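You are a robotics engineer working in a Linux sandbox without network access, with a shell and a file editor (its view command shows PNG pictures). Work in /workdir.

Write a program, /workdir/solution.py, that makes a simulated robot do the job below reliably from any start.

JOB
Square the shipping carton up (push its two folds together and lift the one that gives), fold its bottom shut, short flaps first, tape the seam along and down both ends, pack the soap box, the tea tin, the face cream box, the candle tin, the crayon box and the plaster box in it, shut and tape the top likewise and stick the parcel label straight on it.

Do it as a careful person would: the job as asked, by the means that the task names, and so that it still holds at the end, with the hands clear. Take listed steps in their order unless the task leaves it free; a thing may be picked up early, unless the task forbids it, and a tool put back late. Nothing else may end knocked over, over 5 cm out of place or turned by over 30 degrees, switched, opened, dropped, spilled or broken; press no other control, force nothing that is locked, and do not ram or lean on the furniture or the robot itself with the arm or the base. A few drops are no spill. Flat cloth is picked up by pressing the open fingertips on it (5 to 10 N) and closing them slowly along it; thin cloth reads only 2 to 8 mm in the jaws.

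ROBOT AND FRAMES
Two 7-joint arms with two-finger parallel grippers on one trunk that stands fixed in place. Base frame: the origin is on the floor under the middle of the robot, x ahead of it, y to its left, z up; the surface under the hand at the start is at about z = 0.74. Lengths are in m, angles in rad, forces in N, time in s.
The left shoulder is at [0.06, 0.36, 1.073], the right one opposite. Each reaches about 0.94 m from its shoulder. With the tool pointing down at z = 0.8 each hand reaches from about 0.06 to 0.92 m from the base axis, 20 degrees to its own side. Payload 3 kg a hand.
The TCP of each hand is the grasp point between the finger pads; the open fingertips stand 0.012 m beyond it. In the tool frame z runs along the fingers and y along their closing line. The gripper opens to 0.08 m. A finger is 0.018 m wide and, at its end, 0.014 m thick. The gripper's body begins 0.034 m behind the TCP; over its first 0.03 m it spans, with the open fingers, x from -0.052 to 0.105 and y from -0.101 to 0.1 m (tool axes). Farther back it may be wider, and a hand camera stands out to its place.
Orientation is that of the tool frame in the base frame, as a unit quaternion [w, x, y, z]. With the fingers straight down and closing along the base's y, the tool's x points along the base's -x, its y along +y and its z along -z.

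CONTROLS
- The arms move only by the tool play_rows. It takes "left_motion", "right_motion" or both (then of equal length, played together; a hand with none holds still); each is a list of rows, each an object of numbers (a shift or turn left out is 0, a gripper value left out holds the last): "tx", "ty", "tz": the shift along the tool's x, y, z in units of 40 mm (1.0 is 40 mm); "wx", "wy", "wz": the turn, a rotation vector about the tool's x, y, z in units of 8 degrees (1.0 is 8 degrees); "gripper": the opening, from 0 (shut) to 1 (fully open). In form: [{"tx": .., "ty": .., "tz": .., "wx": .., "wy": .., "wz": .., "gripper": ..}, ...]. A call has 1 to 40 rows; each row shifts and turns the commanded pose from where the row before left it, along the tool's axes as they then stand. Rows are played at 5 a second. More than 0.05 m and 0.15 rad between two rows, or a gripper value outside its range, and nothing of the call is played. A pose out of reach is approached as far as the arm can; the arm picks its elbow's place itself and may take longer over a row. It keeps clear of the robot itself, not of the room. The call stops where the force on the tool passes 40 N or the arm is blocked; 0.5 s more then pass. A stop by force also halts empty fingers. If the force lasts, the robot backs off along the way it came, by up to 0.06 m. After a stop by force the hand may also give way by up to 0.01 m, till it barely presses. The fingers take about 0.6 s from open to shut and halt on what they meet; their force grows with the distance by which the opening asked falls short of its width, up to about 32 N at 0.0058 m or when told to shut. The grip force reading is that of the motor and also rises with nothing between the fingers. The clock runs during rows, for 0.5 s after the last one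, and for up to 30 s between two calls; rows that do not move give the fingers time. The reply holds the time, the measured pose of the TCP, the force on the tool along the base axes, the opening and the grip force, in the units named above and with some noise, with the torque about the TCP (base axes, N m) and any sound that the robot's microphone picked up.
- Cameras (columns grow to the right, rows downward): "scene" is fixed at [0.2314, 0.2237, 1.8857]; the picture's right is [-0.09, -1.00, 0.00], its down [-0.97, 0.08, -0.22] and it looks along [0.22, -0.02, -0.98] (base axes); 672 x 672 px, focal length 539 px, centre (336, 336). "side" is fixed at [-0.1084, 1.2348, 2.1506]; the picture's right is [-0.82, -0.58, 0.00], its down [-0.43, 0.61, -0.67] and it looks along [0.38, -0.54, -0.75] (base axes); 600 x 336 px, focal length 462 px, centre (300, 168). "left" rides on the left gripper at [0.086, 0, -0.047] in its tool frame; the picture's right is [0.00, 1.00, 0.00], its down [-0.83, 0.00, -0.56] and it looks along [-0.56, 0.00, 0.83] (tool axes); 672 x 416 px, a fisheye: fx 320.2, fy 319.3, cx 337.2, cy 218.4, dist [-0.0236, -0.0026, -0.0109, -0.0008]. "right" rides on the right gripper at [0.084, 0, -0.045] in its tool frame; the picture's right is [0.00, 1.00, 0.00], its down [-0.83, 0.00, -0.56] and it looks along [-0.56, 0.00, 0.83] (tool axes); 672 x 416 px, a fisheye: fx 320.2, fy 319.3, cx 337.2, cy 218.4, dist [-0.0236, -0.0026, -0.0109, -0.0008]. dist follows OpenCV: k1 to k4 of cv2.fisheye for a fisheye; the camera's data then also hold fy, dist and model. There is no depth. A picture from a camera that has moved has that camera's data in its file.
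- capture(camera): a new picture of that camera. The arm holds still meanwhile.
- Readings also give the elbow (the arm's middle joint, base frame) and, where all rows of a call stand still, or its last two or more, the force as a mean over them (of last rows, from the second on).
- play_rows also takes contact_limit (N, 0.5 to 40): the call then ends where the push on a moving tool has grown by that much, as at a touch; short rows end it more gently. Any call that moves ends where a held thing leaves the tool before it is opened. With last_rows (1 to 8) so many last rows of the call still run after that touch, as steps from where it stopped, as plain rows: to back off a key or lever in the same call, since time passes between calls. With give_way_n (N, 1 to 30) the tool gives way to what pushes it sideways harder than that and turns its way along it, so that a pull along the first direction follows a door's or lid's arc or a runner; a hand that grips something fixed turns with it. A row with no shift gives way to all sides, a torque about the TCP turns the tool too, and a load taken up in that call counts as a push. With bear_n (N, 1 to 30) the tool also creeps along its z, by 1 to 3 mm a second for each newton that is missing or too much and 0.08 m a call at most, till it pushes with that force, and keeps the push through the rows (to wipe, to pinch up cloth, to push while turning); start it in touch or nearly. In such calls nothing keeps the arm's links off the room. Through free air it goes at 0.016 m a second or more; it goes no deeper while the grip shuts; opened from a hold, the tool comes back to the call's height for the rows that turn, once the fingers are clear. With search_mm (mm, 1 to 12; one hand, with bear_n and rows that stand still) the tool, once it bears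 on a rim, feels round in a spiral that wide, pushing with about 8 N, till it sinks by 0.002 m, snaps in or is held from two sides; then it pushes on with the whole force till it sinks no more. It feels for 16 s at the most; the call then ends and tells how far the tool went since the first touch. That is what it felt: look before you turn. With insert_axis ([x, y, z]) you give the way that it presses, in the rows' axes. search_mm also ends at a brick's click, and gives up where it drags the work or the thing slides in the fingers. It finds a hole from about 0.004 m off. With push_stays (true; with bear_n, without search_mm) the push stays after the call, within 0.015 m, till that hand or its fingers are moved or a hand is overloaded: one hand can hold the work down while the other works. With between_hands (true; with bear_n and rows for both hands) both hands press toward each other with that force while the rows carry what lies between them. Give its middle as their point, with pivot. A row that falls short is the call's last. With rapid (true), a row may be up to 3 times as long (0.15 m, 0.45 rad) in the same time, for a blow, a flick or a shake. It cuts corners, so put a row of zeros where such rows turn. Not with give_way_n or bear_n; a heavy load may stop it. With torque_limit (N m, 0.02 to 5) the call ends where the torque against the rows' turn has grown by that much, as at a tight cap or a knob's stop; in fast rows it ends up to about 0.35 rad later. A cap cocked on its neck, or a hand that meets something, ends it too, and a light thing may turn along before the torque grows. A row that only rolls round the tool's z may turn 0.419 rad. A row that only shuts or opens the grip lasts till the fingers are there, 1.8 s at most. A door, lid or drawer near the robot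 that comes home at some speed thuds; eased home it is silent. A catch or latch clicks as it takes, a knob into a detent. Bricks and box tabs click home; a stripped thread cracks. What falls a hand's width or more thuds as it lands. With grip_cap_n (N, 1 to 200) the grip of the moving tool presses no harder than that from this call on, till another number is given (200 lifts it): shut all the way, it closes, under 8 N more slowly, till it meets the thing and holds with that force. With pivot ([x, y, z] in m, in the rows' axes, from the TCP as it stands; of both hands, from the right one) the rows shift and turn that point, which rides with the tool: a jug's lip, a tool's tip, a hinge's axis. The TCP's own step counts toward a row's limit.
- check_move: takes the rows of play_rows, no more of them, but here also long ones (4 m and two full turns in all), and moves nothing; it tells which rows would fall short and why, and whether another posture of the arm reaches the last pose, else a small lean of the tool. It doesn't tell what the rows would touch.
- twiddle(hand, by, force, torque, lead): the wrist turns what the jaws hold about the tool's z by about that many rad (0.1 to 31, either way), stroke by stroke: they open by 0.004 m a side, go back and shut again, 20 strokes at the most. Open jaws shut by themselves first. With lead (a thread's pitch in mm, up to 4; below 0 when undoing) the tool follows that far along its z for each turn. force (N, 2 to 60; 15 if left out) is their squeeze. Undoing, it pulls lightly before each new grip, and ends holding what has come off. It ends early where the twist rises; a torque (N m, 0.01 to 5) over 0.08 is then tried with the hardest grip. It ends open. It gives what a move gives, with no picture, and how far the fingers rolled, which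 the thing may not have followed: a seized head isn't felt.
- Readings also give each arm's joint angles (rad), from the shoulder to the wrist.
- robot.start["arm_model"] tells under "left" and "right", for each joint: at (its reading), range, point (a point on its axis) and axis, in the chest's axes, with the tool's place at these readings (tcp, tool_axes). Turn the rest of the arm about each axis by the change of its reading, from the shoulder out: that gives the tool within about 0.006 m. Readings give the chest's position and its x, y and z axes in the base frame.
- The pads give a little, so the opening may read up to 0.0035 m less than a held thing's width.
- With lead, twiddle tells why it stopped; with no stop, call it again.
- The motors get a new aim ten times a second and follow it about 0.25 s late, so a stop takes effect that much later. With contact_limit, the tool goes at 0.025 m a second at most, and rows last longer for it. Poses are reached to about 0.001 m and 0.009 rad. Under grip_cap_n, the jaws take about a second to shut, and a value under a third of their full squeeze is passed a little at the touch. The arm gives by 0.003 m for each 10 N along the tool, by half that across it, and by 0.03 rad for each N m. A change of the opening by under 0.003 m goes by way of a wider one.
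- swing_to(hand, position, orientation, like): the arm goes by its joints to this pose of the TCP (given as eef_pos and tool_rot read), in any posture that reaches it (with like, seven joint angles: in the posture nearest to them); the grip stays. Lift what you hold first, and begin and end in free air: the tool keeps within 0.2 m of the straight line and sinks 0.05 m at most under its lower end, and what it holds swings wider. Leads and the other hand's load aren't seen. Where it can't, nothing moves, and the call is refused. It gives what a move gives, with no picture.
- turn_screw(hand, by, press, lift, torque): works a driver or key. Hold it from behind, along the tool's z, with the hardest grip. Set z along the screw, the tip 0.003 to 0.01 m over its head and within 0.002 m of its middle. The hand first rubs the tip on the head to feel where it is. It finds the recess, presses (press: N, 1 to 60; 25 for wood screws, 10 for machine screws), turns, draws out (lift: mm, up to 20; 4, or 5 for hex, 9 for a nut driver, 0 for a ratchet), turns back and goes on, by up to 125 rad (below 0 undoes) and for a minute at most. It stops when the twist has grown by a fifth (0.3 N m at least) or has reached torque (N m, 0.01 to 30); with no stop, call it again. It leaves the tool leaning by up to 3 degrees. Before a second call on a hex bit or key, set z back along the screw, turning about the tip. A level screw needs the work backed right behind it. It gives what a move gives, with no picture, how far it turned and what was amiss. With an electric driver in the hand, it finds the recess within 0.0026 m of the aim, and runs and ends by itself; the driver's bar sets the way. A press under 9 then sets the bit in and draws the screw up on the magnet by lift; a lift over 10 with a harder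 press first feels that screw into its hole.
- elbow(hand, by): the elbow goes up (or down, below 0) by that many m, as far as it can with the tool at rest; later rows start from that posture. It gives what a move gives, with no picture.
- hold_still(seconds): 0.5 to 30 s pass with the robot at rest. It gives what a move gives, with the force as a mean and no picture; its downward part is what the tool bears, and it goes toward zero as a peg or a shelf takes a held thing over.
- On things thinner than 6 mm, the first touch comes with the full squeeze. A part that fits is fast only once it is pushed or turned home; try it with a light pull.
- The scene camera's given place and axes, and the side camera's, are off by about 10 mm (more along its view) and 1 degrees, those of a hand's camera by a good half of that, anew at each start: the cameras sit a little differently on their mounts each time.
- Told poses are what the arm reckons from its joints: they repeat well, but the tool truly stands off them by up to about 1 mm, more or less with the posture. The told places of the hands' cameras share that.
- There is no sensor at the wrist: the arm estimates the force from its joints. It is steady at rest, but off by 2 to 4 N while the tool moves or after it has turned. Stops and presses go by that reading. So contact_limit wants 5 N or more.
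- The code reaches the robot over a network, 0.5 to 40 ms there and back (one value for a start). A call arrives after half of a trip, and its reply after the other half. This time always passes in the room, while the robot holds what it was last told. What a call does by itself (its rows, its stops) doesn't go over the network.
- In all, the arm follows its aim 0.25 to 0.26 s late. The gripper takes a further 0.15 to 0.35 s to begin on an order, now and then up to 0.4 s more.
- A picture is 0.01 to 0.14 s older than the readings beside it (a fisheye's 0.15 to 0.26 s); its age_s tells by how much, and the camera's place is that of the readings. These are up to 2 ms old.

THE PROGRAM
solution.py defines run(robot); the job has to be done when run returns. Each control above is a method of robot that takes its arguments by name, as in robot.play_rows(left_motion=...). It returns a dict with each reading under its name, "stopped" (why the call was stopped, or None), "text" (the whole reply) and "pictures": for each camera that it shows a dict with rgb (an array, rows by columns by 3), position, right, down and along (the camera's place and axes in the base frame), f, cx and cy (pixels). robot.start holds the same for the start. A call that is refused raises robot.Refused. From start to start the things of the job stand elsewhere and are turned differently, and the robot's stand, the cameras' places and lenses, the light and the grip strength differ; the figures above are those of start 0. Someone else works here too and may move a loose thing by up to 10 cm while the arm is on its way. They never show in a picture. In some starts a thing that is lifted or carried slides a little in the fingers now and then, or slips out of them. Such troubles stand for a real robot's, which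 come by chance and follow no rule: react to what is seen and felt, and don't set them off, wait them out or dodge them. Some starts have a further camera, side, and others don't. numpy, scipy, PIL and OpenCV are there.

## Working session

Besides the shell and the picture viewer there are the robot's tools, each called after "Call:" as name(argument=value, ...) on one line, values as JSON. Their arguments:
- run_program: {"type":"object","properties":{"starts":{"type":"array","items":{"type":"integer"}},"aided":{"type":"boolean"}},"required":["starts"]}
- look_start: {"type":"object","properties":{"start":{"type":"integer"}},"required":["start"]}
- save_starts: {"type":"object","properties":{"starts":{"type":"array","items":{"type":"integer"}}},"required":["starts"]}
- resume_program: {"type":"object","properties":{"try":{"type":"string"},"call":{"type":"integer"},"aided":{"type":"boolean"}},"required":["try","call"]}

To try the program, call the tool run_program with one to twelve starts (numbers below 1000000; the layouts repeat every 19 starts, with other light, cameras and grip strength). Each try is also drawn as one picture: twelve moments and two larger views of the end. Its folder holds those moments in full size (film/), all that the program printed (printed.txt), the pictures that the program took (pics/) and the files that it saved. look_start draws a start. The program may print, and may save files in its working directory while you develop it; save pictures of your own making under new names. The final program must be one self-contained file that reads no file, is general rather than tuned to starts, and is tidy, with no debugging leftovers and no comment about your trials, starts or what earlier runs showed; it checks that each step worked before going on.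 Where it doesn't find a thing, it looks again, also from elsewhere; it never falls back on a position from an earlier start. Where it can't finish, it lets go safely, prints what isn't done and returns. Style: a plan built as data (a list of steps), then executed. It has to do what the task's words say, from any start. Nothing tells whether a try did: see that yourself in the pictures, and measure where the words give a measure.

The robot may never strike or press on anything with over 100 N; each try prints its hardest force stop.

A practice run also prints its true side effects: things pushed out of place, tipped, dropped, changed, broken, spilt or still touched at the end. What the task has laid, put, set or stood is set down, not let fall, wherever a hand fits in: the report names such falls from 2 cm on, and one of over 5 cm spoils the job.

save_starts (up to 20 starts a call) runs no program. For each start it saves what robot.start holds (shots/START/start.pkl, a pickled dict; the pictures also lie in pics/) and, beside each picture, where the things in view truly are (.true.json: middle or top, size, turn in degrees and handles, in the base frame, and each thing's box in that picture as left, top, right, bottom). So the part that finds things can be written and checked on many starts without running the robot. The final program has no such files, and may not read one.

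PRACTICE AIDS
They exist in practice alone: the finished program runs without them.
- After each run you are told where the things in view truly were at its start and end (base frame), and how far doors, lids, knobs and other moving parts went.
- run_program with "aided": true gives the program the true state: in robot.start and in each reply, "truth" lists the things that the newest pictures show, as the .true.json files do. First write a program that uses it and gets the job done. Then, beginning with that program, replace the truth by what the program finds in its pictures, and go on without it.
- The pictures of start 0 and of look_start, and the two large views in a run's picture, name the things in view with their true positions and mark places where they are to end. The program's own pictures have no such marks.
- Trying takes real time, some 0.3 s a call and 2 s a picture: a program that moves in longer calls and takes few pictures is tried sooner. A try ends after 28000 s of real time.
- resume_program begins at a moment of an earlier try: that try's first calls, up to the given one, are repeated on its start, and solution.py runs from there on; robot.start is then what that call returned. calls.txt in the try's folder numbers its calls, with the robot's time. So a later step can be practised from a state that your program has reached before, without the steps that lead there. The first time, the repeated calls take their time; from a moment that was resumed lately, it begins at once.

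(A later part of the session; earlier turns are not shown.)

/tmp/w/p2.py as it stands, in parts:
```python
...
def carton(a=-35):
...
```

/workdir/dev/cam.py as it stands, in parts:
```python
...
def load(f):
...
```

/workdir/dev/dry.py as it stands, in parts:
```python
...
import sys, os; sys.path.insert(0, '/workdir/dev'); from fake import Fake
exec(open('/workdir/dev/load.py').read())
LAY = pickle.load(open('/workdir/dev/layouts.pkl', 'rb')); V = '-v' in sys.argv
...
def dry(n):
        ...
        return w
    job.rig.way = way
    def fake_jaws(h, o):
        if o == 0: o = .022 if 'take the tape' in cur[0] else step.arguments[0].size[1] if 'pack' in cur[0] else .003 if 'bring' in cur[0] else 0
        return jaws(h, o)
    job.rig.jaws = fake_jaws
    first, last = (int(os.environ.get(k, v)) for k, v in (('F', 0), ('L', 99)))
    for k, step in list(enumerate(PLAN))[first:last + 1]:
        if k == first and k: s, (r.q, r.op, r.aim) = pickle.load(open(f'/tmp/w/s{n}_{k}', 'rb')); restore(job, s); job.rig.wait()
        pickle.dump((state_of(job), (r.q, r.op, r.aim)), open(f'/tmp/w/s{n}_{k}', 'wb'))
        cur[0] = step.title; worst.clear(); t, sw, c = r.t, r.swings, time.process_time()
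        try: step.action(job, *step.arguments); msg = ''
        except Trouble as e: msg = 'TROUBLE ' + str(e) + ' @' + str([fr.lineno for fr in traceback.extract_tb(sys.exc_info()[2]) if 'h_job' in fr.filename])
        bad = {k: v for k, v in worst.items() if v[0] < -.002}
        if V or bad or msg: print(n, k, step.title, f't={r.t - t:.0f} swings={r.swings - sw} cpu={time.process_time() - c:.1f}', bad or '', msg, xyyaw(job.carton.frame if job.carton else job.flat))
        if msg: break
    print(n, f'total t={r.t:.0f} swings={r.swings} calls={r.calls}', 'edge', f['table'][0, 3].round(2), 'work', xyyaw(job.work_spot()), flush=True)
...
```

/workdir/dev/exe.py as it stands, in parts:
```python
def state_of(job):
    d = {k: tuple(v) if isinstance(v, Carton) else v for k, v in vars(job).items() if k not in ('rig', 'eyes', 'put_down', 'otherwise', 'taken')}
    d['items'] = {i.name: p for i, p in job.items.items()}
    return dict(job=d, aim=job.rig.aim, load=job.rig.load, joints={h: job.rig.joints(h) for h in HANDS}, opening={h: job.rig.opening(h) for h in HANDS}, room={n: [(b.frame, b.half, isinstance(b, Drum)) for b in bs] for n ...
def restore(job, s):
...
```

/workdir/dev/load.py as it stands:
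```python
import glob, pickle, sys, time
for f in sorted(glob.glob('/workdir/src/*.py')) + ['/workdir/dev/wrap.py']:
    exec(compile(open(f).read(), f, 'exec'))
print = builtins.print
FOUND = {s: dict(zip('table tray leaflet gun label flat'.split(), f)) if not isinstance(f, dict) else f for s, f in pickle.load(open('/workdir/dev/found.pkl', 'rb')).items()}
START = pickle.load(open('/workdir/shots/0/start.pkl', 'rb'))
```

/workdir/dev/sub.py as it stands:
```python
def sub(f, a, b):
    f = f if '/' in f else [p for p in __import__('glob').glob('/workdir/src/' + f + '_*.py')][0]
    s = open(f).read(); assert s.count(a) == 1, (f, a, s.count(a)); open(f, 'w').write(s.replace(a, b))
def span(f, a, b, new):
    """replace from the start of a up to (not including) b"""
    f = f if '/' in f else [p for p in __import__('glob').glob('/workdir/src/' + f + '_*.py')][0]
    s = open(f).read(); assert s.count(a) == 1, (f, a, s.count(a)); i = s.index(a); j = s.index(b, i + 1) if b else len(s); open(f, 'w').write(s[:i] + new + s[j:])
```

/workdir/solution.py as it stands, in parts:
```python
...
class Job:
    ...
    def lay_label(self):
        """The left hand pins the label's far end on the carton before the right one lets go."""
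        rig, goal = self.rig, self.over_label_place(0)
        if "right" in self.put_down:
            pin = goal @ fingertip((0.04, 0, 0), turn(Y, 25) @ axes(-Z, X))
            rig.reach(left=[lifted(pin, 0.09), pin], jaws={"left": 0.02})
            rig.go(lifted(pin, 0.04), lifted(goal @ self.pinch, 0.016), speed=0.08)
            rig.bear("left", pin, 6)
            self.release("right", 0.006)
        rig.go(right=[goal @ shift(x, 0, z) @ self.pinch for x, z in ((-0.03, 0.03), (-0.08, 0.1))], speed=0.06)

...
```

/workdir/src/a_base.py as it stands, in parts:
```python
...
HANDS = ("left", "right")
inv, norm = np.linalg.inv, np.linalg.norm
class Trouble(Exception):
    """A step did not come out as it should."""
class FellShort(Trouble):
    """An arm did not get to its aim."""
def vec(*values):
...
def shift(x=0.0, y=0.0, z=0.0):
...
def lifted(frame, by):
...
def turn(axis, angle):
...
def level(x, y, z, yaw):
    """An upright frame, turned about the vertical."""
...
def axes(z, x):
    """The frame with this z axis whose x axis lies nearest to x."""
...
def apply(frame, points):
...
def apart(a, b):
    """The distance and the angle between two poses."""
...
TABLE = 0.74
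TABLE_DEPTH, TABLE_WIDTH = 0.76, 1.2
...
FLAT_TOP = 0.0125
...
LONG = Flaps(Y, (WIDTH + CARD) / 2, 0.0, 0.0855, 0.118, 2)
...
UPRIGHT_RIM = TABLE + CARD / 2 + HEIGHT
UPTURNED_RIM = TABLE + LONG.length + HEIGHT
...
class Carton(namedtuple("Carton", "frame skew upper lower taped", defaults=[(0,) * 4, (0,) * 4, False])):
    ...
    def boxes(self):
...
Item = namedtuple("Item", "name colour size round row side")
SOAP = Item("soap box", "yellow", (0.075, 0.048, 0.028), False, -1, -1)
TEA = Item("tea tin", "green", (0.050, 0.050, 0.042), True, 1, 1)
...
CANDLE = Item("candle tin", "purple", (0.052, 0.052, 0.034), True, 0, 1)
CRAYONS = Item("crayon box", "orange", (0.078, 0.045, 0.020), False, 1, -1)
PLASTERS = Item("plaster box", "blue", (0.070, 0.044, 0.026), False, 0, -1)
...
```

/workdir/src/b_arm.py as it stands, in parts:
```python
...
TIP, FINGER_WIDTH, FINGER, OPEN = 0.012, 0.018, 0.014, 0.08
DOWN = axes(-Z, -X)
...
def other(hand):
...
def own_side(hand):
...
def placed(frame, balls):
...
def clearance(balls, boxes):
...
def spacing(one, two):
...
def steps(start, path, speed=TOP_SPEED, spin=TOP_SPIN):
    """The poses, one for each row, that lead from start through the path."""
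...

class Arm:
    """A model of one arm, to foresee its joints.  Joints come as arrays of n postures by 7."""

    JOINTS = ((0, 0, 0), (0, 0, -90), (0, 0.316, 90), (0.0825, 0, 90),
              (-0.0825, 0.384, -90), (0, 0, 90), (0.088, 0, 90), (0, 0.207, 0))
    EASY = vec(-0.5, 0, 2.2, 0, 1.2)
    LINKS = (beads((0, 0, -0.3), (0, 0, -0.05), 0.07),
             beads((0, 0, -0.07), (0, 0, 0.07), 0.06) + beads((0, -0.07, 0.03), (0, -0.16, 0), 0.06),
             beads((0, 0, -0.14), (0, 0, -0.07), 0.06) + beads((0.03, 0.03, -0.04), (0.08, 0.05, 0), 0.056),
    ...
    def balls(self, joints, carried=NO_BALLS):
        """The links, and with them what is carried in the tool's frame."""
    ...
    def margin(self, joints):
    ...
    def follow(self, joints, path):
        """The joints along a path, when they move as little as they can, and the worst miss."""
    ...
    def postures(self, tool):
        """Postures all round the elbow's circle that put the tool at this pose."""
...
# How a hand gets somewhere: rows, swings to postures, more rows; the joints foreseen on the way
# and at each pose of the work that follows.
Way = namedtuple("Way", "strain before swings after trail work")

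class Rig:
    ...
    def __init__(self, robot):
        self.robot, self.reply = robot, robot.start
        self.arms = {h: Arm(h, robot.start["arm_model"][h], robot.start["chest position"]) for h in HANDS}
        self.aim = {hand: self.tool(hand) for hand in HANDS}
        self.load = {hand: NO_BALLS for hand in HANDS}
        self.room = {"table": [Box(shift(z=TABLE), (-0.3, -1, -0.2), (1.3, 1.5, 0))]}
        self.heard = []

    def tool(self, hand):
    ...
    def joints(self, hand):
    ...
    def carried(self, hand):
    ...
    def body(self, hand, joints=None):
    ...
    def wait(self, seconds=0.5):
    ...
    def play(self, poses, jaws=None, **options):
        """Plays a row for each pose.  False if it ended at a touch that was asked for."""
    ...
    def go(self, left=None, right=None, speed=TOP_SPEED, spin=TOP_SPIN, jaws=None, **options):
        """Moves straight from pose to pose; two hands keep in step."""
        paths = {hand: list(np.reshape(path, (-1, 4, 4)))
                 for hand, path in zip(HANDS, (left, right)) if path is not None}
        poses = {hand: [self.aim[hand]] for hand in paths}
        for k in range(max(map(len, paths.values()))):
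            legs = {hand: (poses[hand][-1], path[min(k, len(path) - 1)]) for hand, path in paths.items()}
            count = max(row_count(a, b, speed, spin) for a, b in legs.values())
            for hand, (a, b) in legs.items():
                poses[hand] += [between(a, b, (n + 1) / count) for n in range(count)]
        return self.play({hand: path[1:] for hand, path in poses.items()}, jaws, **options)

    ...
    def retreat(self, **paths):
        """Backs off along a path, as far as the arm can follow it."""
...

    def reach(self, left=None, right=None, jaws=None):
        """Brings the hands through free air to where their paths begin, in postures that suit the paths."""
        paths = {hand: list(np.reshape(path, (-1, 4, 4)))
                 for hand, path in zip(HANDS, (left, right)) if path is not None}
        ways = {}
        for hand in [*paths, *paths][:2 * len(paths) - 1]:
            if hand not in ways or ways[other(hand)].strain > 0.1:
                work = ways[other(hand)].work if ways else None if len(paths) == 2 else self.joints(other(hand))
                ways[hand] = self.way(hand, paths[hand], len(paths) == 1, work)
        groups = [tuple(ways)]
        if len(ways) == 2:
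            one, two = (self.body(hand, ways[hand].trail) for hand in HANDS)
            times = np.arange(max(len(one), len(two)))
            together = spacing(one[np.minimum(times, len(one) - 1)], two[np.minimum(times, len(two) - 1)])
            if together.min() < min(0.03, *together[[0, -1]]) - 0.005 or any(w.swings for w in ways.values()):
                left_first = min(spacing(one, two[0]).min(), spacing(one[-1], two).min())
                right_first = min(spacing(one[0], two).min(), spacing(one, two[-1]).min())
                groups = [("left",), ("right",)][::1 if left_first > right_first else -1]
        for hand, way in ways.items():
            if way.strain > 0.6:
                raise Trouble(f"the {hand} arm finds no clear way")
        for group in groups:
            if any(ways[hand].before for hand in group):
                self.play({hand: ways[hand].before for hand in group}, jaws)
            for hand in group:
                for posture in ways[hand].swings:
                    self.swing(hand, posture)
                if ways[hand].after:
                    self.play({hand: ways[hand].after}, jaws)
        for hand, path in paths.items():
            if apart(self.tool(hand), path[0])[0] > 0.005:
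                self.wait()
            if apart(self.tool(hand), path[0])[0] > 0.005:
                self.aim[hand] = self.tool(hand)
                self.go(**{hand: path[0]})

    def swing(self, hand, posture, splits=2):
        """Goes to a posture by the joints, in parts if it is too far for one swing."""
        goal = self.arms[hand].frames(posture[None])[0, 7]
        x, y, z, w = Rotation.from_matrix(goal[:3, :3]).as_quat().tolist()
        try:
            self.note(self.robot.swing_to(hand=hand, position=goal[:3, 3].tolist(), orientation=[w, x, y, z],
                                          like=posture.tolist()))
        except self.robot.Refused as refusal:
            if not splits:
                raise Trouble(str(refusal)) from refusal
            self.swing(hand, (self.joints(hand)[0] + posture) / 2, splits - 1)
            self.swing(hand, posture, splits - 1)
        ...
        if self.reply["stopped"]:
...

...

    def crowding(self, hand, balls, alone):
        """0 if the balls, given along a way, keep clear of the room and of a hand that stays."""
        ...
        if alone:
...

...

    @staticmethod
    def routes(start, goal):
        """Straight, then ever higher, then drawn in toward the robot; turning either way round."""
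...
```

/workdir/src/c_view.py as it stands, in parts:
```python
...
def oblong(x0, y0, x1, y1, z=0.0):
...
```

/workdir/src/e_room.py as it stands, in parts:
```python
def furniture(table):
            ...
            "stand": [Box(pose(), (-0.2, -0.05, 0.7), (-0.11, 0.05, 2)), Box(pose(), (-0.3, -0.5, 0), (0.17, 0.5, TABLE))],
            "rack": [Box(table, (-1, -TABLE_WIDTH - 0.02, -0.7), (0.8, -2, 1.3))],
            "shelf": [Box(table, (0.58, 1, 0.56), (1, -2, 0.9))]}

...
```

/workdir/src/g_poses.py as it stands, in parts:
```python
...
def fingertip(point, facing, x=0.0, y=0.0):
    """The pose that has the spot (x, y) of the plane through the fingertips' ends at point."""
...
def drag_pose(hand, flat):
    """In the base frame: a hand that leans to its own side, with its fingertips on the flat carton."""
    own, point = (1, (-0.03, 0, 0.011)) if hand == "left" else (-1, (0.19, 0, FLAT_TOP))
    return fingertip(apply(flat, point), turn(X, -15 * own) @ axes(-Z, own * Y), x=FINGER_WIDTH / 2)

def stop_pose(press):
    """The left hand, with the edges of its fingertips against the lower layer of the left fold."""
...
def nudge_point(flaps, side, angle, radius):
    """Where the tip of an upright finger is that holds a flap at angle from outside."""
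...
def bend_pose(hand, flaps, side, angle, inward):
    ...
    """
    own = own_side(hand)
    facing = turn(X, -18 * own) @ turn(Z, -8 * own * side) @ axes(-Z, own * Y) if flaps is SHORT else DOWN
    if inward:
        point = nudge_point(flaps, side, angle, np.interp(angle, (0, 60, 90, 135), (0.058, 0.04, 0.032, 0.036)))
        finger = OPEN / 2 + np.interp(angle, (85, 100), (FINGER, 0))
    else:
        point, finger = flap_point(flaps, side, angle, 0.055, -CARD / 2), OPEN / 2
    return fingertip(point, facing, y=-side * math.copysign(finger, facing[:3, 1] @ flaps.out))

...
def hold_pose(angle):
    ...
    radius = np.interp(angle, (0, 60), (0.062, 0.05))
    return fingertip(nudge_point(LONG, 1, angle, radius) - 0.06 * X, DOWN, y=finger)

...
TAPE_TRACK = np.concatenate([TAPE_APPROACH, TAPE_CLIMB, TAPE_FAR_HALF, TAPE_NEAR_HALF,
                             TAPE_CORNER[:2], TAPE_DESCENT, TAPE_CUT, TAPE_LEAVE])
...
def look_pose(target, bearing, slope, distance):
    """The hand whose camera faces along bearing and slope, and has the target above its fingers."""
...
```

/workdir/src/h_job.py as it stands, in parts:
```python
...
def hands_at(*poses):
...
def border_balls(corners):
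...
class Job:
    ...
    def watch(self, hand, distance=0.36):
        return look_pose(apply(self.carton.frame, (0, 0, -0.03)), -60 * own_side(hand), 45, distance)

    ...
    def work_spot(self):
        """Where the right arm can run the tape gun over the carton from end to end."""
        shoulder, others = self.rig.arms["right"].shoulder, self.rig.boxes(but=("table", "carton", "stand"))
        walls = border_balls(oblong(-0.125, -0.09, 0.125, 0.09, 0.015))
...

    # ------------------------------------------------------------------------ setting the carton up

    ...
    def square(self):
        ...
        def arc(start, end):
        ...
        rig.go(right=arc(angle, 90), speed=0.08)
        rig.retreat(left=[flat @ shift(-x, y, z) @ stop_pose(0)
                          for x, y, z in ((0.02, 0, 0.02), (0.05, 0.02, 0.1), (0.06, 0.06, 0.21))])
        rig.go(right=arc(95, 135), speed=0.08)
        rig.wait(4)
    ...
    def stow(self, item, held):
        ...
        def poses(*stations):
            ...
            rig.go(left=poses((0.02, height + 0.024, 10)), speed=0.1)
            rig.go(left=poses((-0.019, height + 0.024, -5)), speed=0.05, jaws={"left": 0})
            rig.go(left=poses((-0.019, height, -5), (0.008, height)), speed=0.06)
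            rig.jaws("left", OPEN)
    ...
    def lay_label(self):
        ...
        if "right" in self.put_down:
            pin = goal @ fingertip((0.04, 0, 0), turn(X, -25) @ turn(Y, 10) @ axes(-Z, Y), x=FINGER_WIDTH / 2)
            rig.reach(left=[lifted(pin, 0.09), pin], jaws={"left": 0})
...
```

```bash
cd /workdir; sed -i "s/for k, v in vars(job.eyes).items() if k != 'rig'/for k, v in vars(job.eyes).items() if k in ('mounts', 'wood')/" dev/exe.py; L=2 python3 dev/dry.py -w 18 7 | cut -c1-200; dev/dryall 0 1 2 3 6 7 8 9 10 12 18 17
```

```text
    way left [188] strain 0.09  [-0.76  0.18  1.19  1.85 -0.19  1.66 -0.03] [-0.23 -0.74  0.51  2.97  0.76  0.95 -1.89]
    way left [191] strain 0.07  [-0.23 -0.74  0.51  2.97  0.76  0.95 -1.89] [-0.21  0.23  0.64  2.84  1.46  0.1  -2.62]
    way right [191] strain 0.40  [ 0.89  0.83 -0.04  1.14  0.24  0.98 -0.82] [ 0.88  1.13 -0.01  1.1   0.27  0.73 -0.88]
    way left [191] strain 0.05 SWING [-0.23 -0.74  0.51  2.97  0.76  0.95 -1.89] [-0.19  0.41  0.06  2.65 -2.04 -0.26  0.36]
    way left [196] strain 0.05 SWING [ 0.2   0.44 -0.34  2.35 -2.33 -0.57  0.72] [-0.07 -0.51 -0.03  2.86  0.23  0.77 -1.57]
18 1 make room round the flat carton t=25 swings=2 cpu=2.6 {'arms': (-0.024, 'l5-4', 191)}  (0.428,0.276,-75)
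    way right [218] strain 0.40  [ 1.04  0.08 -0.26  2.22  0.25  0.77  0.35] [ 0.89  0.54 -0.16  2.12  0.55  0.47 -0.01]
    way left [218] strain 0.05 SWING [-0.07 -0.51 -0.03  2.86  0.23  0.77 -1.57] [-0.36  0.46 -0.03  2.38 -2.61 -0.37  0.94]
    way left [235, 91] strain 0.05 SWING [-0.31  0.26 -0.14  2.44 -2.66 -0.47  0.95] [-0.2  -1.    0.01  2.93  0.36  1.13 -1.38]
18 2 square the carton up t=39 swings=2 cpu=2.7 {'l miss': (-0.14, '', 230)}  (0.391,0.216,-75)
18 total t=79 swings=4 calls=39 edge 0.26 work (0.378,0.190,13)
7 1 make room round the flat carton t=13 swings=0 cpu=0.8 {'r gun': (-0.009, 7, 192)}  (0.461,0.167,-85)
7 total t=56 swings=0 calls=31 edge 0.35 work (0.416,0.148,8)
0 6 fold the bottom's long flaps t=20 swings=0 cpu=3.0 {'arms': (-0.003, 'r4-7', 384)}  (0.397,0.178,11)
0 34 lay the label on the carton t=12 swings=1 cpu=1.2 {'arms': (-0.027, 'l7-7', 645)}  (0.397,0.178,11)
0 total t=632 swings=27 calls=398 edge 0.25 work (0.397,0.178,11)
2 6 fold the bottom's long flaps t=20 swings=0 cpu=3.0 {'arms': (-0.003, 'r4-7', 384)}  (0.562,0.004,-11)
2 34 lay the label on the carton t=8 swings=0 cpu=1.2 {'arms': (-0.027, 'l7-7', 645)}  (0.562,0.004,-11)
2 total t=533 swings=7 calls=346 edge 0.4 work (0.562,0.004,-11)
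6 3 turn its bottom up t=20 swings=1 cpu=1.4 {'r rack': (-0.007, 3, 289, 264)}  (0.450,0.146,90)
6 6 fold the bottom's long flaps t=27 swings=2 cpu=3.6 {'l stand': (-0.013, 3, 388)}  (0.415,0.166,9)
6 34 lay the label on the carton t=12 swings=1 cpu=0.3 {'arms': (-0.027, 'l7-7', 645)}  (0.415,0.166,9)
6 total t=562 swings=14 calls=355 edge 0.3 work (0.415,0.166,9)
8 6 fold the bottom's long flaps t=24 swings=1 cpu=3.7 {'arms': (-0.003, 'r4-7', 384), 'l stand': (-0.029, 3, 388)}  (0.433,0.154,7)
8 34 lay the label on the carton t=12 swings=1 cpu=0.3 {'arms': (-0.027, 'l7-7', 645)}  (0.433,0.154,7)
8 total t=569 swings=17 calls=359 edge 0.35 work (0.433,0.154,7)
10 6 fold the bottom's long flaps t=28 swings=0 cpu=3.4 {'arms': (-0.003, 'r4-7', 384)}  (0.397,0.179,11)
10 34 lay the label on the carton t=12 swings=1 cpu=1.2 {'arms': (-0.027, 'l7-7', 645)}  (0.397,0.179,11)
10 total t=615 swings=21 calls=387 edge 0.35 work (0.397,0.179,11)
18 1 make room round the flat carton t=25 swings=2 cpu=2.6 {'arms': (-0.024, 'l5-4', 191)}  (0.428,0.276,-75)
18 2 square the carton up t=39 swings=2 cpu=2.9 {'l miss': (-0.14, '', 230)}  (0.391,0.216,-75)
18 26 fold the top's long flaps t=18 swings=2 cpu=3.2 {'l miss': (-0.062, '', 388)} TROUBLE an arm fell short @[388] (0.378,0.190,13)
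18 total t=489 swings=20 calls=295 edge 0.26 work (0.378,0.190,13)
1 6 fold the bottom's long flaps t=24 swings=1 cpu=3.3 {'arms': (-0.003, 'r4-7', 384)}  (0.368,0.195,14)
1 9 start the tape on the bottom's far end t=14 swings=1 cpu=2.5 {'r rack': (-0.014, 3, 455)}  (0.368,0.195,14)
1 26 fold the top's long flaps t=21 swings=3 cpu=3.3  TROUBLE the left arm finds no clear way @[388] (0.368,0.195,14)
1 total t=481 swings=20 calls=303 edge 0.25 work (0.368,0.195,14)
3 34 lay the label on the carton t=11 swings=0 cpu=1.2 {'arms': (-0.027, 'l7-7', 645)}  (0.567,0.022,-10)
3 35 press the label down t=21 swings=0 cpu=1.3 {'arms': (-0.004, 'r7-4', 655)}  (0.567,0.022,-10)
3 total t=564 swings=12 calls=360 edge 0.45 work (0.567,0.022,-10)
7 1 make room round the flat carton t=13 swings=0 cpu=0.9 {'r gun': (-0.009, 7, 192)}  (0.461,0.167,-85)
7 6 fold the bottom's long flaps t=34 swings=1 cpu=3.3 {'arms': (-0.003, 'r4-7', 384)}  (0.416,0.148,8)
7 34 lay the label on the carton t=12 swings=1 cpu=0.3 {'arms': (-0.027, 'l7-7', 645)}  (0.416,0.148,8)
7 total t=583 swings=13 calls=357 edge 0.35 work (0.416,0.148,8)
9 4 bring it into the tape gun's reach t=15 swings=1 cpu=0.3 {'l stand': (-0.008, 3, 312, 91)}  (0.387,0.184,12)
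9 6 fold the bottom's long flaps t=28 swings=0 cpu=3.4 {'arms': (-0.003, 'r4-7', 384)}  (0.387,0.184,12)
9 26 fold the top's long flaps t=30 swings=2 cpu=2.4 {'l stand': (-0.006, 3, 390)}  (0.387,0.184,12)
9 30 tape the top's seam and near end t=22 swings=0 cpu=0.4 {'l stand': (-0.003, 3, 479)}  (0.387,0.184,12)
9 34 lay the label on the carton t=12 swings=1 cpu=1.2 {'arms': (-0.027, 'l7-7', 645)}  (0.387,0.184,12)
9 total t=623 swings=24 calls=378 edge 0.3 work (0.387,0.184,12)
12 26 fold the top's long flaps t=35 swings=3 cpu=4.0 {'arms': (-0.003, 'l4-4', 390)}  (0.509,0.089,-2)
12 34 lay the label on the carton t=13 swings=1 cpu=1.3 {'arms': (-0.027, 'l7-7', 645)}  (0.509,0.089,-2)
12 total t=573 swings=15 calls=360 edge 0.4 work (0.509,0.089,-2)
17 2 square the carton up t=30 swings=0 cpu=0.2 {'l tray': (-0.003, 7, 221)}  (0.551,0.092,-90)
17 6 fold the bottom's long flaps t=20 swings=0 cpu=3.1 {'arms': (-0.003, 'r4-7', 384)}  (0.567,0.022,-10)
17 34 lay the label on the carton t=13 swings=1 cpu=1.3 {'arms': (-0.027, 'l7-7', 645)}  (0.567,0.022,-10)
17 total t=573 swings=13 calls=358 edge 0.45 work (0.567,0.022,-10)
```

```bash
cd /workdir; cat > /tmp/t.py <<'E'
exec(open('/workdir/dev/load.py').read())
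ims=[]
for n,k in ((18,2),(1,2),(7,2),(6,2)):
    s,_=pickle.load(open(f'/tmp/w/s{n}_{k}','rb')); s0,_=pickle.load(open(f'/tmp/w/s{n}_1','rb')); s6,_=pickle.load(open(f'/tmp/w/s{n}_6','rb'))
    im=np.full((400,600,3),255,'u1'); P=lambda p: np.int32(np.stack([320-400*p[...,1],400-400*p[...,0]],-1))
    for name,bs in s['room'].items():
        for f,h,d in bs:
            if name not in('shelf',): cv2.polylines(im,[cv2.convexHull(P(apply(f,h*np.array(list(itertools.product((-1,1),repeat=3))))))],True,(0,0,0))
    for f,c in ((s0['job']['flat'],(0,0,255)),(s['job']['flat'],(0,160,0))): cv2.polylines(im,[P(apply(f,oblong(-.12,-.137,.29,.137)))],True,c)
    cv2.polylines(im,[P(apply(s6['job']['carton'][0],oblong(-.123,-.088,.123,.088)))],True,(255,0,0))
    for y in (.36,-.36): cv2.circle(im,tuple(P(vec(.06,y))),124,(150,150,150))
    cv2.putText(im,str(n),(10,30),0,1,0); ims.append(im)
cv2.imwrite('pics/m.png',np.vstack([np.hstack(ims[:2]),np.hstack(ims[2:])]))
print(np.round(START['arm_model']['left']['range'],2).tolist())
E
python3 /tmp/t.py
```

```text
[[-2.86, 2.86], [-1.73, 1.73], [-2.86, 2.86], [0.1, 3.04], [-2.86, 2.86], [-0.58, 3.12], [-3.65, 2.08]]
```

View /workdir/pics/m.png

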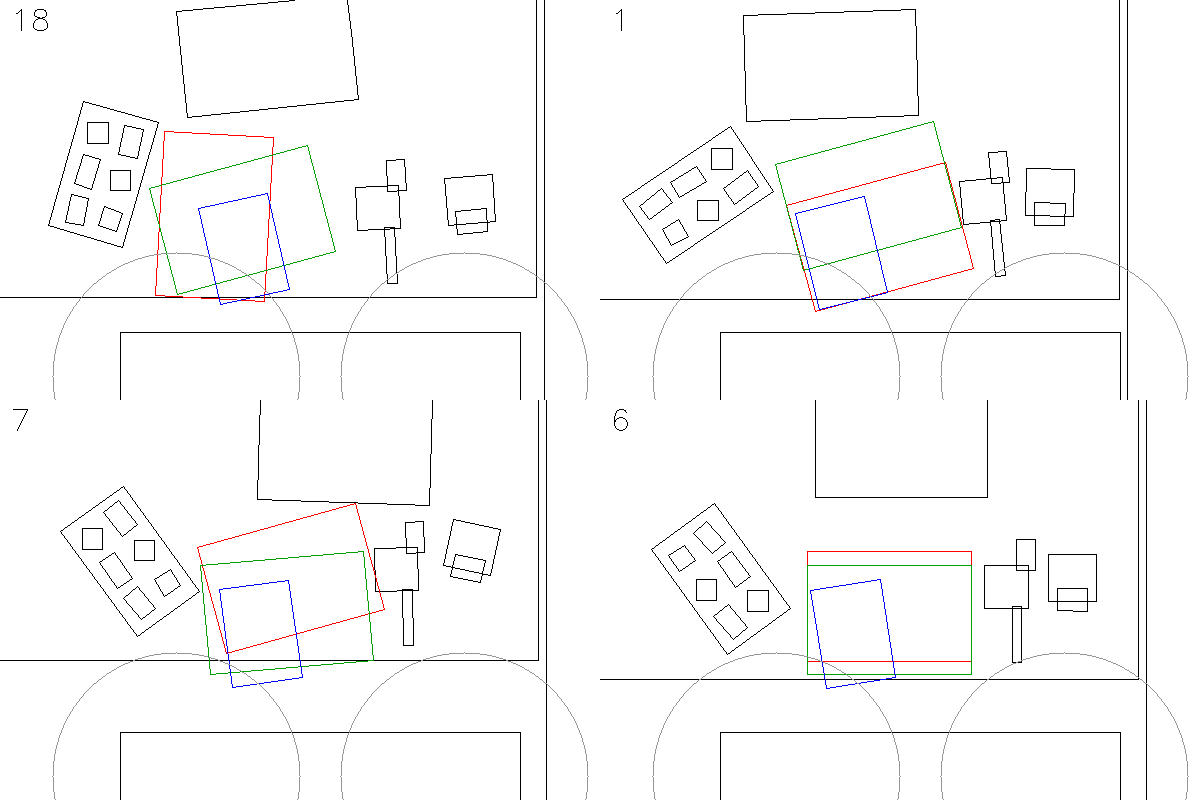

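```bash
cd /workdir; cat > /tmp/t.py <<'E'
exec(open('/workdir/dev/load.py').read())
arm=Arm('right',START['arm_model']['right'],START['chest position'])
offs=range(-90,-14,5); print('     ',*[f'{o:4d}' for o in offs])
for d in np.arange(.54,.83,.02):
    row=[]
    for o in offs:
        m=[]
        for z in (UPRIGHT_RIM,UPTURNED_RIM):
            P=list(level(*arm.shoulder[:2],z,50)@shift(d)@turn(Z,o)@TAPE_TRACK); e=arm.postures(P[0])
            if not len(e): m.append(-9); continue
            tr,miss=arm.follow(e[::len(e)//30+1],steps(P[0],P)); low=(lambda b:(b[...,2]-b[...,3]).min(1))(arm.balls(tr.reshape(-1,7))[:,12:]).reshape(tr.shape[:2]).min(0)
            m.append(np.where((miss<.003)&(low>TABLE+.02),arm.margin(tr).min(0),-9).max())
        row.append('   .' if min(m)<0 else f'{min(m)*100:4.0f}')
    print(f'{d:.2f} ',*row)
E
python3 /tmp/t.py
```

```text
       -90  -85  -80  -75  -70  -65  -60  -55  -50  -45  -40  -35  -30  -25  -20  -15
0.54     .    .    .    .    .    .    .    .    .    1    .    1    0    .    .    .
0.56     .    .    .    .    .    .    .    .    .    7    4    1    1    .    .    .
0.58     .    .    .    .    .    .    .    .    0   12    9    9    6    .    .    .
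0.60     .    .    .    .    .    .    .    .    1   17   15   10    .    .    .    .
0.62     .    .    .    .    .    .    .    .    7   21   17    .    .    .    .    .
0.64     .    .    .    .    .    .    .    .    9   21    .    .    .    .    .    .
0.66     .    .    .    .    .    .    .    .   10    .    .    .    .    .    .    .
0.68     .    .    .    .    .    .    .    .    .    .    .    .    .    .    .    .
0.70     .    .    .    .    .    .    .    0    .    .    .    .    .    .    .    .
0.72     .    .    .    .    .    .    .    .    .    .    .    .    .    .    .    .
0.74     .    .    .    .    .    .    .    .    .    .    .    .    .    .    .    .
0.76     .    .    .    .    .    .    .    .    .    .    .    .    .    .    .    .
0.78     .    .    .    .    .    .    .    .    .    .    .    .    .    .    .    .
0.80     .    .    .    .    .    .    .    .    .    .    .    .    .    .    .    .
0.82     .    .    .    .    .    .    .    .    .    .    .    .    .    .    .    .
```

```bash
cd /workdir; cat > /tmp/ed.py <<'E'
exec(open('/workdir/dev/sub.py').read())
sub('a','0.028), False, -1, -1)','0.028), False, 1, -1)')
sub('a','0.020), False, 1, -1)','0.020), False, -1, -1)')
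sub('h','fingertip((0.04, 0, 0), turn(X, -25) @ turn(Y, 10) @ axes(-Z, Y), x=FINGER_WIDTH / 2)','fingertip((0.046, 0, 0), turn(Y, 25) @ axes(-Z, X), x=FINGER_WIDTH / 2)')
sub('h','''jaws={"left": 0})
            rig.go(lifted(pin''','''jaws={"left": 0.02})
            rig.go(lifted(pin''')
span('h','        rig.retreat(left=[flat @ shift(-x, y, z)','        rig.go(right=arc(95','''        rig.retreat(left=[flat @ shift(-x, 0, z) @ stop_pose(0) for x, z in ((0.02, 0.02), (0.05, 0.1))])
        rig.reach(left=flat @ shift(-0.07, 0.07, 0.21) @ stop_pose(0))
''')
span('g','    own, point = (1,','def stop_pose','''    own = own_side(hand)
    point = apply(flat, (-0.035, 0, 0.011) if hand == "left" else (0.175, 0, FLAT_TOP))
    outward = np.interp(point[0], (0.40, 0.52), (20, 0)) * (hand == "left")
    facing = turn(Y, outward) @ turn(X, -15 * own) @ axes(-Z, own * Y)
    return fingertip(point, facing, x=FINGER_WIDTH / 2, y=own * FINGER)


''')
sub('g','''    """In the base frame: a hand that leans to its own side, with its fingertips on the flat carton."""''','''    """In the base frame: a hand with its fingertips on the flat carton.

    It leans to its own side and, to spare the elbow, away from a shoulder that is near.
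    """''')
sub('g','''    return fingertip(nudge_point(LONG, 1, angle, radius) - 0.06 * X, DOWN, y=finger)''','''    along, lean = (np.interp(angle, (30, 80), ends) for ends in ((-0.04, -0.052), (18, 0)))
    return fingertip(nudge_point(LONG, 1, angle, radius) + along * X, turn(Y, lean) @ DOWN, -FINGER_WIDTH / 2, finger)''')
span('h','        shoulder, others = self.rig.arms["right"]','    # ------------------------------------------------------------------------ setting','''        left, right = (self.rig.arms[hand].shoulder[:2] for hand in HANDS)
        others = self.rig.boxes(but=("table", "carton", "stand"))
        walls = border_balls(oblong(-0.125, -0.09, 0.125, 0.09, 0.015))
        hand = hands_at(*lifted(TAPE_TRACK[:12], UPRIGHT_RIM - TABLE))

        def cost(spot):
            return (abs(norm(spot[:2, 3] - right) - 0.625) + abs(spot[1, 3] - 0.05) / 3
                    + max(0.42 - norm(spot[:2, 3] - left), 0) + 2 * max(self.table[0, 3] + 0.125 - spot[0, 3], 0)
                    + 10 * max(0.01 - clearance(placed(spot, hand), self.rig.room["leaflet"]), 0)
                    + 10 * max(0.045 - clearance(placed(spot, walls), others), 0))

        return min((level(*right, TABLE, bearing) @ shift(distance) @ turn(Z, yaw) for bearing in range(28, 62)
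                    for distance, yaw in ((0.595, -44), (0.61, -44), (0.625, -45), (0.64, -46))), key=cost)

''')
E
python3 /tmp/ed.py; dev/dryall 0 1 2 3 6 7 8 9 10 12 18 17 | grep -v "{'arms': (-0.003, 'r4-7', 38.)}"
```

```text
0 4 bring it into the tape gun's reach t=18 swings=2 cpu=0.4 {'l stand': (-0.01, 3, 313, 91)}  (0.392,0.151,13)
0 26 fold the top's long flaps t=34 swings=4 cpu=4.3 {'arms': (-0.043, 'l7-7', 389)}  (0.392,0.151,13)
0 29 start the tape on the top's far end t=14 swings=1 cpu=1.9 {'r leaflet': (-0.005, 5, 459)}  (0.392,0.151,13)
0 total t=635 swings=25 calls=399 edge 0.25 work (0.392,0.151,13)
2 total t=545 swings=8 calls=349 edge 0.4 work (0.541,0.016,-6)
6 3 turn its bottom up t=22 swings=1 cpu=1.5 {'r rack': (-0.007, 3, 290, 265)}  (0.450,0.152,90)
6 4 bring it into the tape gun's reach t=15 swings=1 cpu=0.4 {'l stand': (-0.008, 3, 313, 91)}  (0.418,0.152,10)
6 total t=580 swings=18 calls=366 edge 0.3 work (0.418,0.152,10)
8 total t=570 swings=19 calls=363 edge 0.35 work (0.436,0.139,8)
10 total t=587 swings=12 calls=377 edge 0.35 work (0.435,0.102,7)
18 1 make room round the flat carton t=25 swings=2 cpu=4.9 {'arms': (-0.017, 'r7-4', 189)}  (0.428,0.276,-75)
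18 total t=614 swings=23 calls=379 edge 0.26 work (0.393,0.133,12)
1 26 fold the top's long flaps t=32 swings=3 cpu=4.8 {'arms': (-0.007, 'l5-4', 391)}  (0.373,0.181,15)
1 28 take the tape gun t=13 swings=2 cpu=0.6 {'r stand': (-0.027, 3, 431)}  (0.373,0.181,15)
1 35 press the label down t=24 swings=0 cpu=0.3 {'r rack': (-0.003, 2, 656)}  (0.373,0.181,15)
1 36 check the label t=5 swings=0 cpu=0.1 {'l stand': (-0.021, 3, 666, 91)}  (0.373,0.181,15)
1 total t=643 swings=32 calls=395 edge 0.25 work (0.373,0.181,15)
3 13 turn the carton upright t=4 swings=0 cpu=1.1 {'l miss': (-0.099, '', 321, 265)} TROUBLE an arm fell short @[321, 265] (0.578,-0.011,-11)
3 total t=194 swings=3 calls=107 edge 0.45 work (0.578,-0.011,-11)
7 29 start the tape on the top's far end t=13 swings=0 cpu=0.2 {'r rack': (-0.013, 3, 456)}  (0.418,0.134,10)
7 total t=595 swings=12 calls=361 edge 0.35 work (0.418,0.134,10)
9 total t=582 swings=17 calls=366 edge 0.3 work (0.393,0.133,12)
12 26 fold the top's long flaps t=32 swings=3 cpu=4.3 {'arms': (-0.006, 'l5-4', 391)}  (0.502,0.082,0)
12 total t=579 swings=17 calls=363 edge 0.4 work (0.502,0.082,0)
17 2 square the carton up t=31 swings=0 cpu=0.3 {'l tray': (-0.003, 7, 222)}  (0.551,0.092,-90)
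17 13 turn the carton upright t=4 swings=0 cpu=1.2 {'l miss': (-0.099, '', 321, 265)} TROUBLE an arm fell short @[321, 265] (0.578,-0.010,-11)
17 total t=191 swings=3 calls=102 edge 0.45 work (0.578,-0.010,-11)
```

```bash
cd /workdir; cat > /tmp/ed.py <<'E'
exec(open('/workdir/dev/sub.py').read())
span('b','    def reach(self','    def swing(self','''    def reach(self, left=None, right=None, jaws=None):
        """Brings the hands through free air to where their paths begin, in postures that suit the paths."""
        paths = by_hand(left, right)
        for _ in range(3):
            with suppress(FellShort):
                self.travel(self.ways(paths), jaws)
            for _ in range(2):
                if all(apart(self.tool(hand), path[0])[0] < 0.006 for hand, path in paths.items()):
                    return
                self.wait()
            self.aim.update({hand: self.tool(hand) for hand in paths})
        raise FellShort("an arm does not get to its work")

    def ways(self, paths):
        """A way for each hand; the first is planned anew if it leaves the second no room."""
        ways = {}
        for hand in [*paths, *paths][:2 * len(paths) - 1]:
            if hand not in ways or ways[other(hand)].strain > 0.1:
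                work = ways[other(hand)].work if ways else None if len(paths) == 2 else self.joints(other(hand))
                ways[hand] = self.way(hand, paths[hand], len(paths) == 1, work)
        for hand, way in ways.items():
            if way.strain > 0.6:
                raise Trouble(f"the {hand} arm finds no clear way")
        return ways

    def travel(self, ways, jaws):
        """Both hands go together if they keep clear of each other so, else one after the other."""
        groups = [tuple(ways)]
        if len(ways) == 2:
            one, two = (self.body(hand, ways[hand].trail) for hand in HANDS)
            together = spacing(*in_step(one, two))
            if together.min() < min(0.03, *together[[0, -1]]) - 0.005 or any(way.swings for way in ways.values()):
                left_first = min(spacing(one, two[0]).min(), spacing(one[-1], two).min())
                right_first = min(spacing(one[0], two).min(), spacing(one, two[-1]).min())
                groups = [("left",), ("right",)][::1 if left_first > right_first else -1]
                if max(left_first, right_first) < min(0.005, *together[[0, -1]]) - 0.002:
                    for hand, in groups:
                        self.travel(self.ways({hand: ways[hand].path}), jaws)
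                    return
        for group in groups:
            if any(ways[hand].before for hand in group):
                self.play({hand: ways[hand].before for hand in group}, jaws)
            for hand in group:
                for posture in ways[hand].swings:
                    self.swing(hand, posture)
                if ways[hand].after:
                    self.play({hand: ways[hand].after}, jaws)

''')
sub('b','''        paths = {hand: list(np.reshape(path, (-1, 4, 4)))
                 for hand, path in zip(HANDS, (left, right)) if path is not None}
''','''        paths = by_hand(left, right)
''')
sub('b','class Arm:','''def by_hand(*paths):
    """For each hand that has a pose or a path, a list of poses."""
    return {hand: list(np.reshape(path, (-1, 4, 4))) for hand, path in zip(HANDS, paths) if path is not None}


def in_step(*series):
    """The series made equally long: a shorter one waits at its end."""
    times = np.arange(max(map(len, series)))
    return [each[np.minimum(times, len(each) - 1)] for each in series]


class Arm:''')
sub('b','''# and at each pose of the work that follows.
Way = namedtuple("Way", "strain before swings after trail work")''','''# and at each pose of the path that follows.
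Way = namedtuple("Way", "strain before swings after trail work path", defaults=[None] * 6)''')
span('b','    def crowding(self','    @staticmethod','''    def crowding(self, hand, trail, alone, every=1, room=0.025):
        """0 for each trail on which the hand keeps clear of the room, and the arm of one that stays."""
        balls = self.body(hand, trail.reshape(-1, 7)).reshape(*trail.shape[:-1], -1, 4)
        gaps = [clearance(balls[..., -len(self.carried(hand))::every, :], self.boxes())]
        if alone:
            gaps.append(spacing(balls[..., ::2 * every - 1, :], self.body(other(hand))[0, ::2 * every - 1]))
        return 10 * sum(np.maximum(np.minimum(room, gap[[0, -1]].min(0)) - 0.003 - gap.min(0), 0) for gap in gaps)

    def jostling(self, hand, work, other_work):
        """0 if, at work, each arm's links keep clear of the other arm and its hand."""
        if other_work is None:
            return 0
        one, two = in_step(self.body(hand, work), self.body(other(hand), other_work))
        links = len(self.arms[hand].shape)
        gap = spacing(one[:, :links], two).min()
        if len(other_work) > 1:
            gap = min(gap, spacing(one, two[:, :links]).min())
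        return min(10 * max(0.02 - gap, 0), 0.4)

    def way(self, hand, path, alone, other_work):
        """The plainest way to the path's beginning that leaves the arm fit for the path."""
        marks = np.cumsum([len(steps(a, [b])) for a, b in zip([path[0], *path], path)])
        best, rows = Way(np.inf), steps(path[0], path)
        for enough, ways in ((0.03, self.ways_by_rows), (0.08, self.ways_by_swings)):
            for batch in ways(hand, rows, alone):
                for way in batch:
                    if way.strain < best.strain - 0.01:
                        work = way.work[marks - 1]
                        strain = (way.strain + self.crowding(hand, way.trail, alone)
                                  + self.jostling(hand, work, other_work))
                        if strain < best.strain - 0.01:
                            best = way._replace(strain=strain, work=work, path=path)
                if best.strain < enough:
                    return best
            if best.strain < 0.08:
                return best
        if best.work is None:
            raise Trouble(f"the {hand} arm does not reach")
        return best

    def ways_by_rows(self, hand, work, alone):
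        start = self.aim[hand]
        for route in self.routes(start, work[0]):
            rows = steps(start, route)
            gaps = clearance(np.array([placed(row, self.carried(hand)) for row in [start, *rows]]), self.boxes())
            if gaps.min() > min(0.025, *gaps[[0, -1]]) - 0.03:
                trail, miss = self.arms[hand].follow(self.joints(hand), [start] + rows + work)
                there = trail[:len(rows) + 1, 0]
                strain = self.strain(hand, trail[len(rows) // 3:], miss)[0] + max(abs(there[-1, 2]) - 1.2, 0)
                yield [Way(strain, rows, [], [], there, trail[len(there):, 0])]

    def ways_by_swings(self, hand, work, alone):
        """Straight swings first, then those by way of an easy posture, then by way of scattered ones."""
        arm, start, now = self.arms[hand], self.aim[hand], self.joints(hand)
        scatter = np.random.default_rng(0)
        for lift, tidy, spread in (*itertools.product((0.04, 0.1, 0.17), (0, 0.6), [0]), (0, 0.3, 0),
                                   (0.06, 0.4, 0.5), (0.14, 0.4, 0.6)):
            up, down = steps(start, [lifted(start, lift)]), steps(lifted(work[0], lift), work[:1])
            ends = arm.postures(lifted(work[0], lift))
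            if not len(ends):
                continue
            ends, rising = ends[::len(ends) // 50 + 1], arm.follow(now, up)[0]
            trail, miss = arm.follow(ends, down + work)
            strains = (self.strain(hand, trail, miss) + 0.02 + (tidy + spread) / 40
                       + 0.02 * np.abs(trail[..., 2]).max(0) + 0.004 * norm(ends - now, axis=1))
            chosen = np.repeat(np.argsort(strains)[:24], 8 if spread else 1)
            middles = (rising[-1] + ends[chosen]) / 2 + scatter.normal(0, spread, (len(chosen), 7))
            middles[:, 1:6] += tidy * (Arm.EASY - middles[:, 1:6])
            middles = np.clip(middles, arm.low + 0.03, arm.high - 0.03)
            swings = np.concatenate([np.linspace(rising[-1], middles, 9), np.linspace(middles, ends[chosen], 9)[1:]])
            strains = np.maximum(strains[chosen], self.strain(hand, swings[3:], 0) + 0.03)
            wide = self.crowding(hand, swings, alone, every=2, room=0.06)
            yield [Way(strains[k] + wide[k] / 10, up, [middles[k], ends[chosen[k]]][not tidy:], down,
                       np.concatenate([now, rising[:, 0], swings[:, k], trail[:len(down), chosen[k]]]),
                       trail[len(down):, chosen[k]]) for k in np.argsort(strains + wide)[:24]]

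''')
sub('h','''        return look_pose(apply(self.carton.frame, (0, 0, -0.03)), -60 * own_side(hand), 45, distance)''','''        middle = apply(self.carton.frame, (0, 0, -0.03))
        bearing = np.interp(middle[0], (0.40, 0.52), (-88, -60)) if hand == "left" else 60
        return look_pose(middle, bearing, 45, distance)''')
sub('h','''+ max(0.42 - norm(spot[:2, 3] - left), 0) + 2 * max(self.table[0, 3] + 0.125 - spot[0, 3], 0)''','''+ max(abs(norm(spot[:2, 3] - left) - 0.51) - 0.09, 0)
                    + 2 * max(self.table[0, 3] + 0.115 - spot[0, 3], 0)''')
sub('e','(-1, -TABLE_WIDTH - 0.02, -0.7)','(-1, -TABLE_WIDTH, -0.7)')
E
python3 /tmp/ed.py; dev/dryall 0 1 2 3 6 7 8 9 10 12 18 17 | grep -v "{'arms': (-0.003, 'r4-7', 38.)}"
```

```text
0 1 make room round the flat carton t=17 swings=1 cpu=1.4 {'r rack': (-0.018, 3, 192)}  (0.457,0.248,-95)
0 9 start the tape on the bottom's far end t=15 swings=1 cpu=3.7 {'r rack': (-0.025, 3, 459)}  (0.392,0.151,13)
0 26 fold the top's long flaps t=31 swings=3 cpu=7.5 {'r stand': (-0.01, 3, 381), 'arms': (-0.012, 'l4-4', 394)}  (0.392,0.151,13)
0 29 start the tape on the top's far end t=15 swings=1 cpu=3.1 {'r leaflet': (-0.005, 5, 462)}  (0.392,0.151,13)
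0 31 put the tape gun back t=18 swings=2 cpu=1.3 {'r rack': (-0.019, 2, 505, 452)}  (0.392,0.151,13)
0 total t=667 swings=32 calls=434 edge 0.25 work (0.392,0.151,13)
2 total t=582 swings=17 calls=376 edge 0.4 work (0.541,0.016,-6)
6 26 fold the top's long flaps t=29 swings=1 cpu=3.0 {'r rack': (-0.009, 3, 381)}  (0.418,0.152,10)
6 total t=586 swings=19 calls=382 edge 0.3 work (0.418,0.152,10)
8 26 fold the top's long flaps t=30 swings=3 cpu=7.2 {'r stand': (-0.014, 3, 381), 'arms': (-0.006, 'l5-4', 394)}  (0.436,0.139,8)
8 total t=589 swings=18 calls=378 edge 0.35 work (0.436,0.139,8)
10 total t=607 swings=16 calls=396 edge 0.35 work (0.435,0.102,7)
18 1 make room round the flat carton t=30 swings=3 cpu=9.3 {'arms': (-0.017, 'r4-4', 192)}  (0.428,0.276,-75)
18 2 square the carton up t=28 swings=1 cpu=4.5 {'l miss': (-0.098, '', 235)} TROUBLE an arm does not get to its work @[235] (0.391,0.216,-75)
18 total t=72 swings=4 calls=45 edge 0.26 work (0.393,0.133,12)
1 1 make room round the flat carton t=15 swings=0 cpu=1.3 {'r rack': (-0.004, 3, 192)}  (0.488,0.211,-75)
1 10 tape the bottom's seam and near end t=23 swings=1 cpu=2.0 {'arms': (-0.003, 'l4-7', 499), 'l stand': (-0.01, 2, 499)}  (0.366,0.150,15)
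1 24 set the top's long flaps upright t=0 swings=0 cpu=1.7  TROUBLE the left arm finds no clear way @[363, 351] (0.366,0.150,15)
1 total t=443 swings=17 calls=292 edge 0.25 work (0.366,0.150,15)
3 total t=560 swings=12 calls=368 edge 0.45 work (0.564,0.034,-8)
7 26 fold the top's long flaps t=28 swings=2 cpu=7.4 {'r stand': (-0.003, 3, 381), 'arms': (-0.015, 'l4-4', 394)}  (0.418,0.134,10)
7 total t=581 swings=14 calls=370 edge 0.35 work (0.418,0.134,10)
9 26 fold the top's long flaps t=34 swings=2 cpu=7.6 {'r stand': (-0.003, 3, 381), 'arms': (-0.016, 'l4-4', 394)}  (0.393,0.133,12)
9 35 press the label down t=25 swings=0 cpu=0.4 {'r rack': (-0.005, 2, 659)}  (0.393,0.133,12)
9 total t=605 swings=19 calls=383 edge 0.3 work (0.393,0.133,12)
12 26 fold the top's long flaps t=30 swings=3 cpu=7.3 {'arms': (-0.006, 'l5-4', 394)}  (0.502,0.082,0)
12 total t=593 swings=20 calls=383 edge 0.4 work (0.502,0.082,0)
17 2 square the carton up t=31 swings=0 cpu=0.2 {'l tray': (-0.003, 7, 225)}  (0.551,0.092,-90)
17 total t=563 swings=11 calls=362 edge 0.45 work (0.564,0.034,-8)
```

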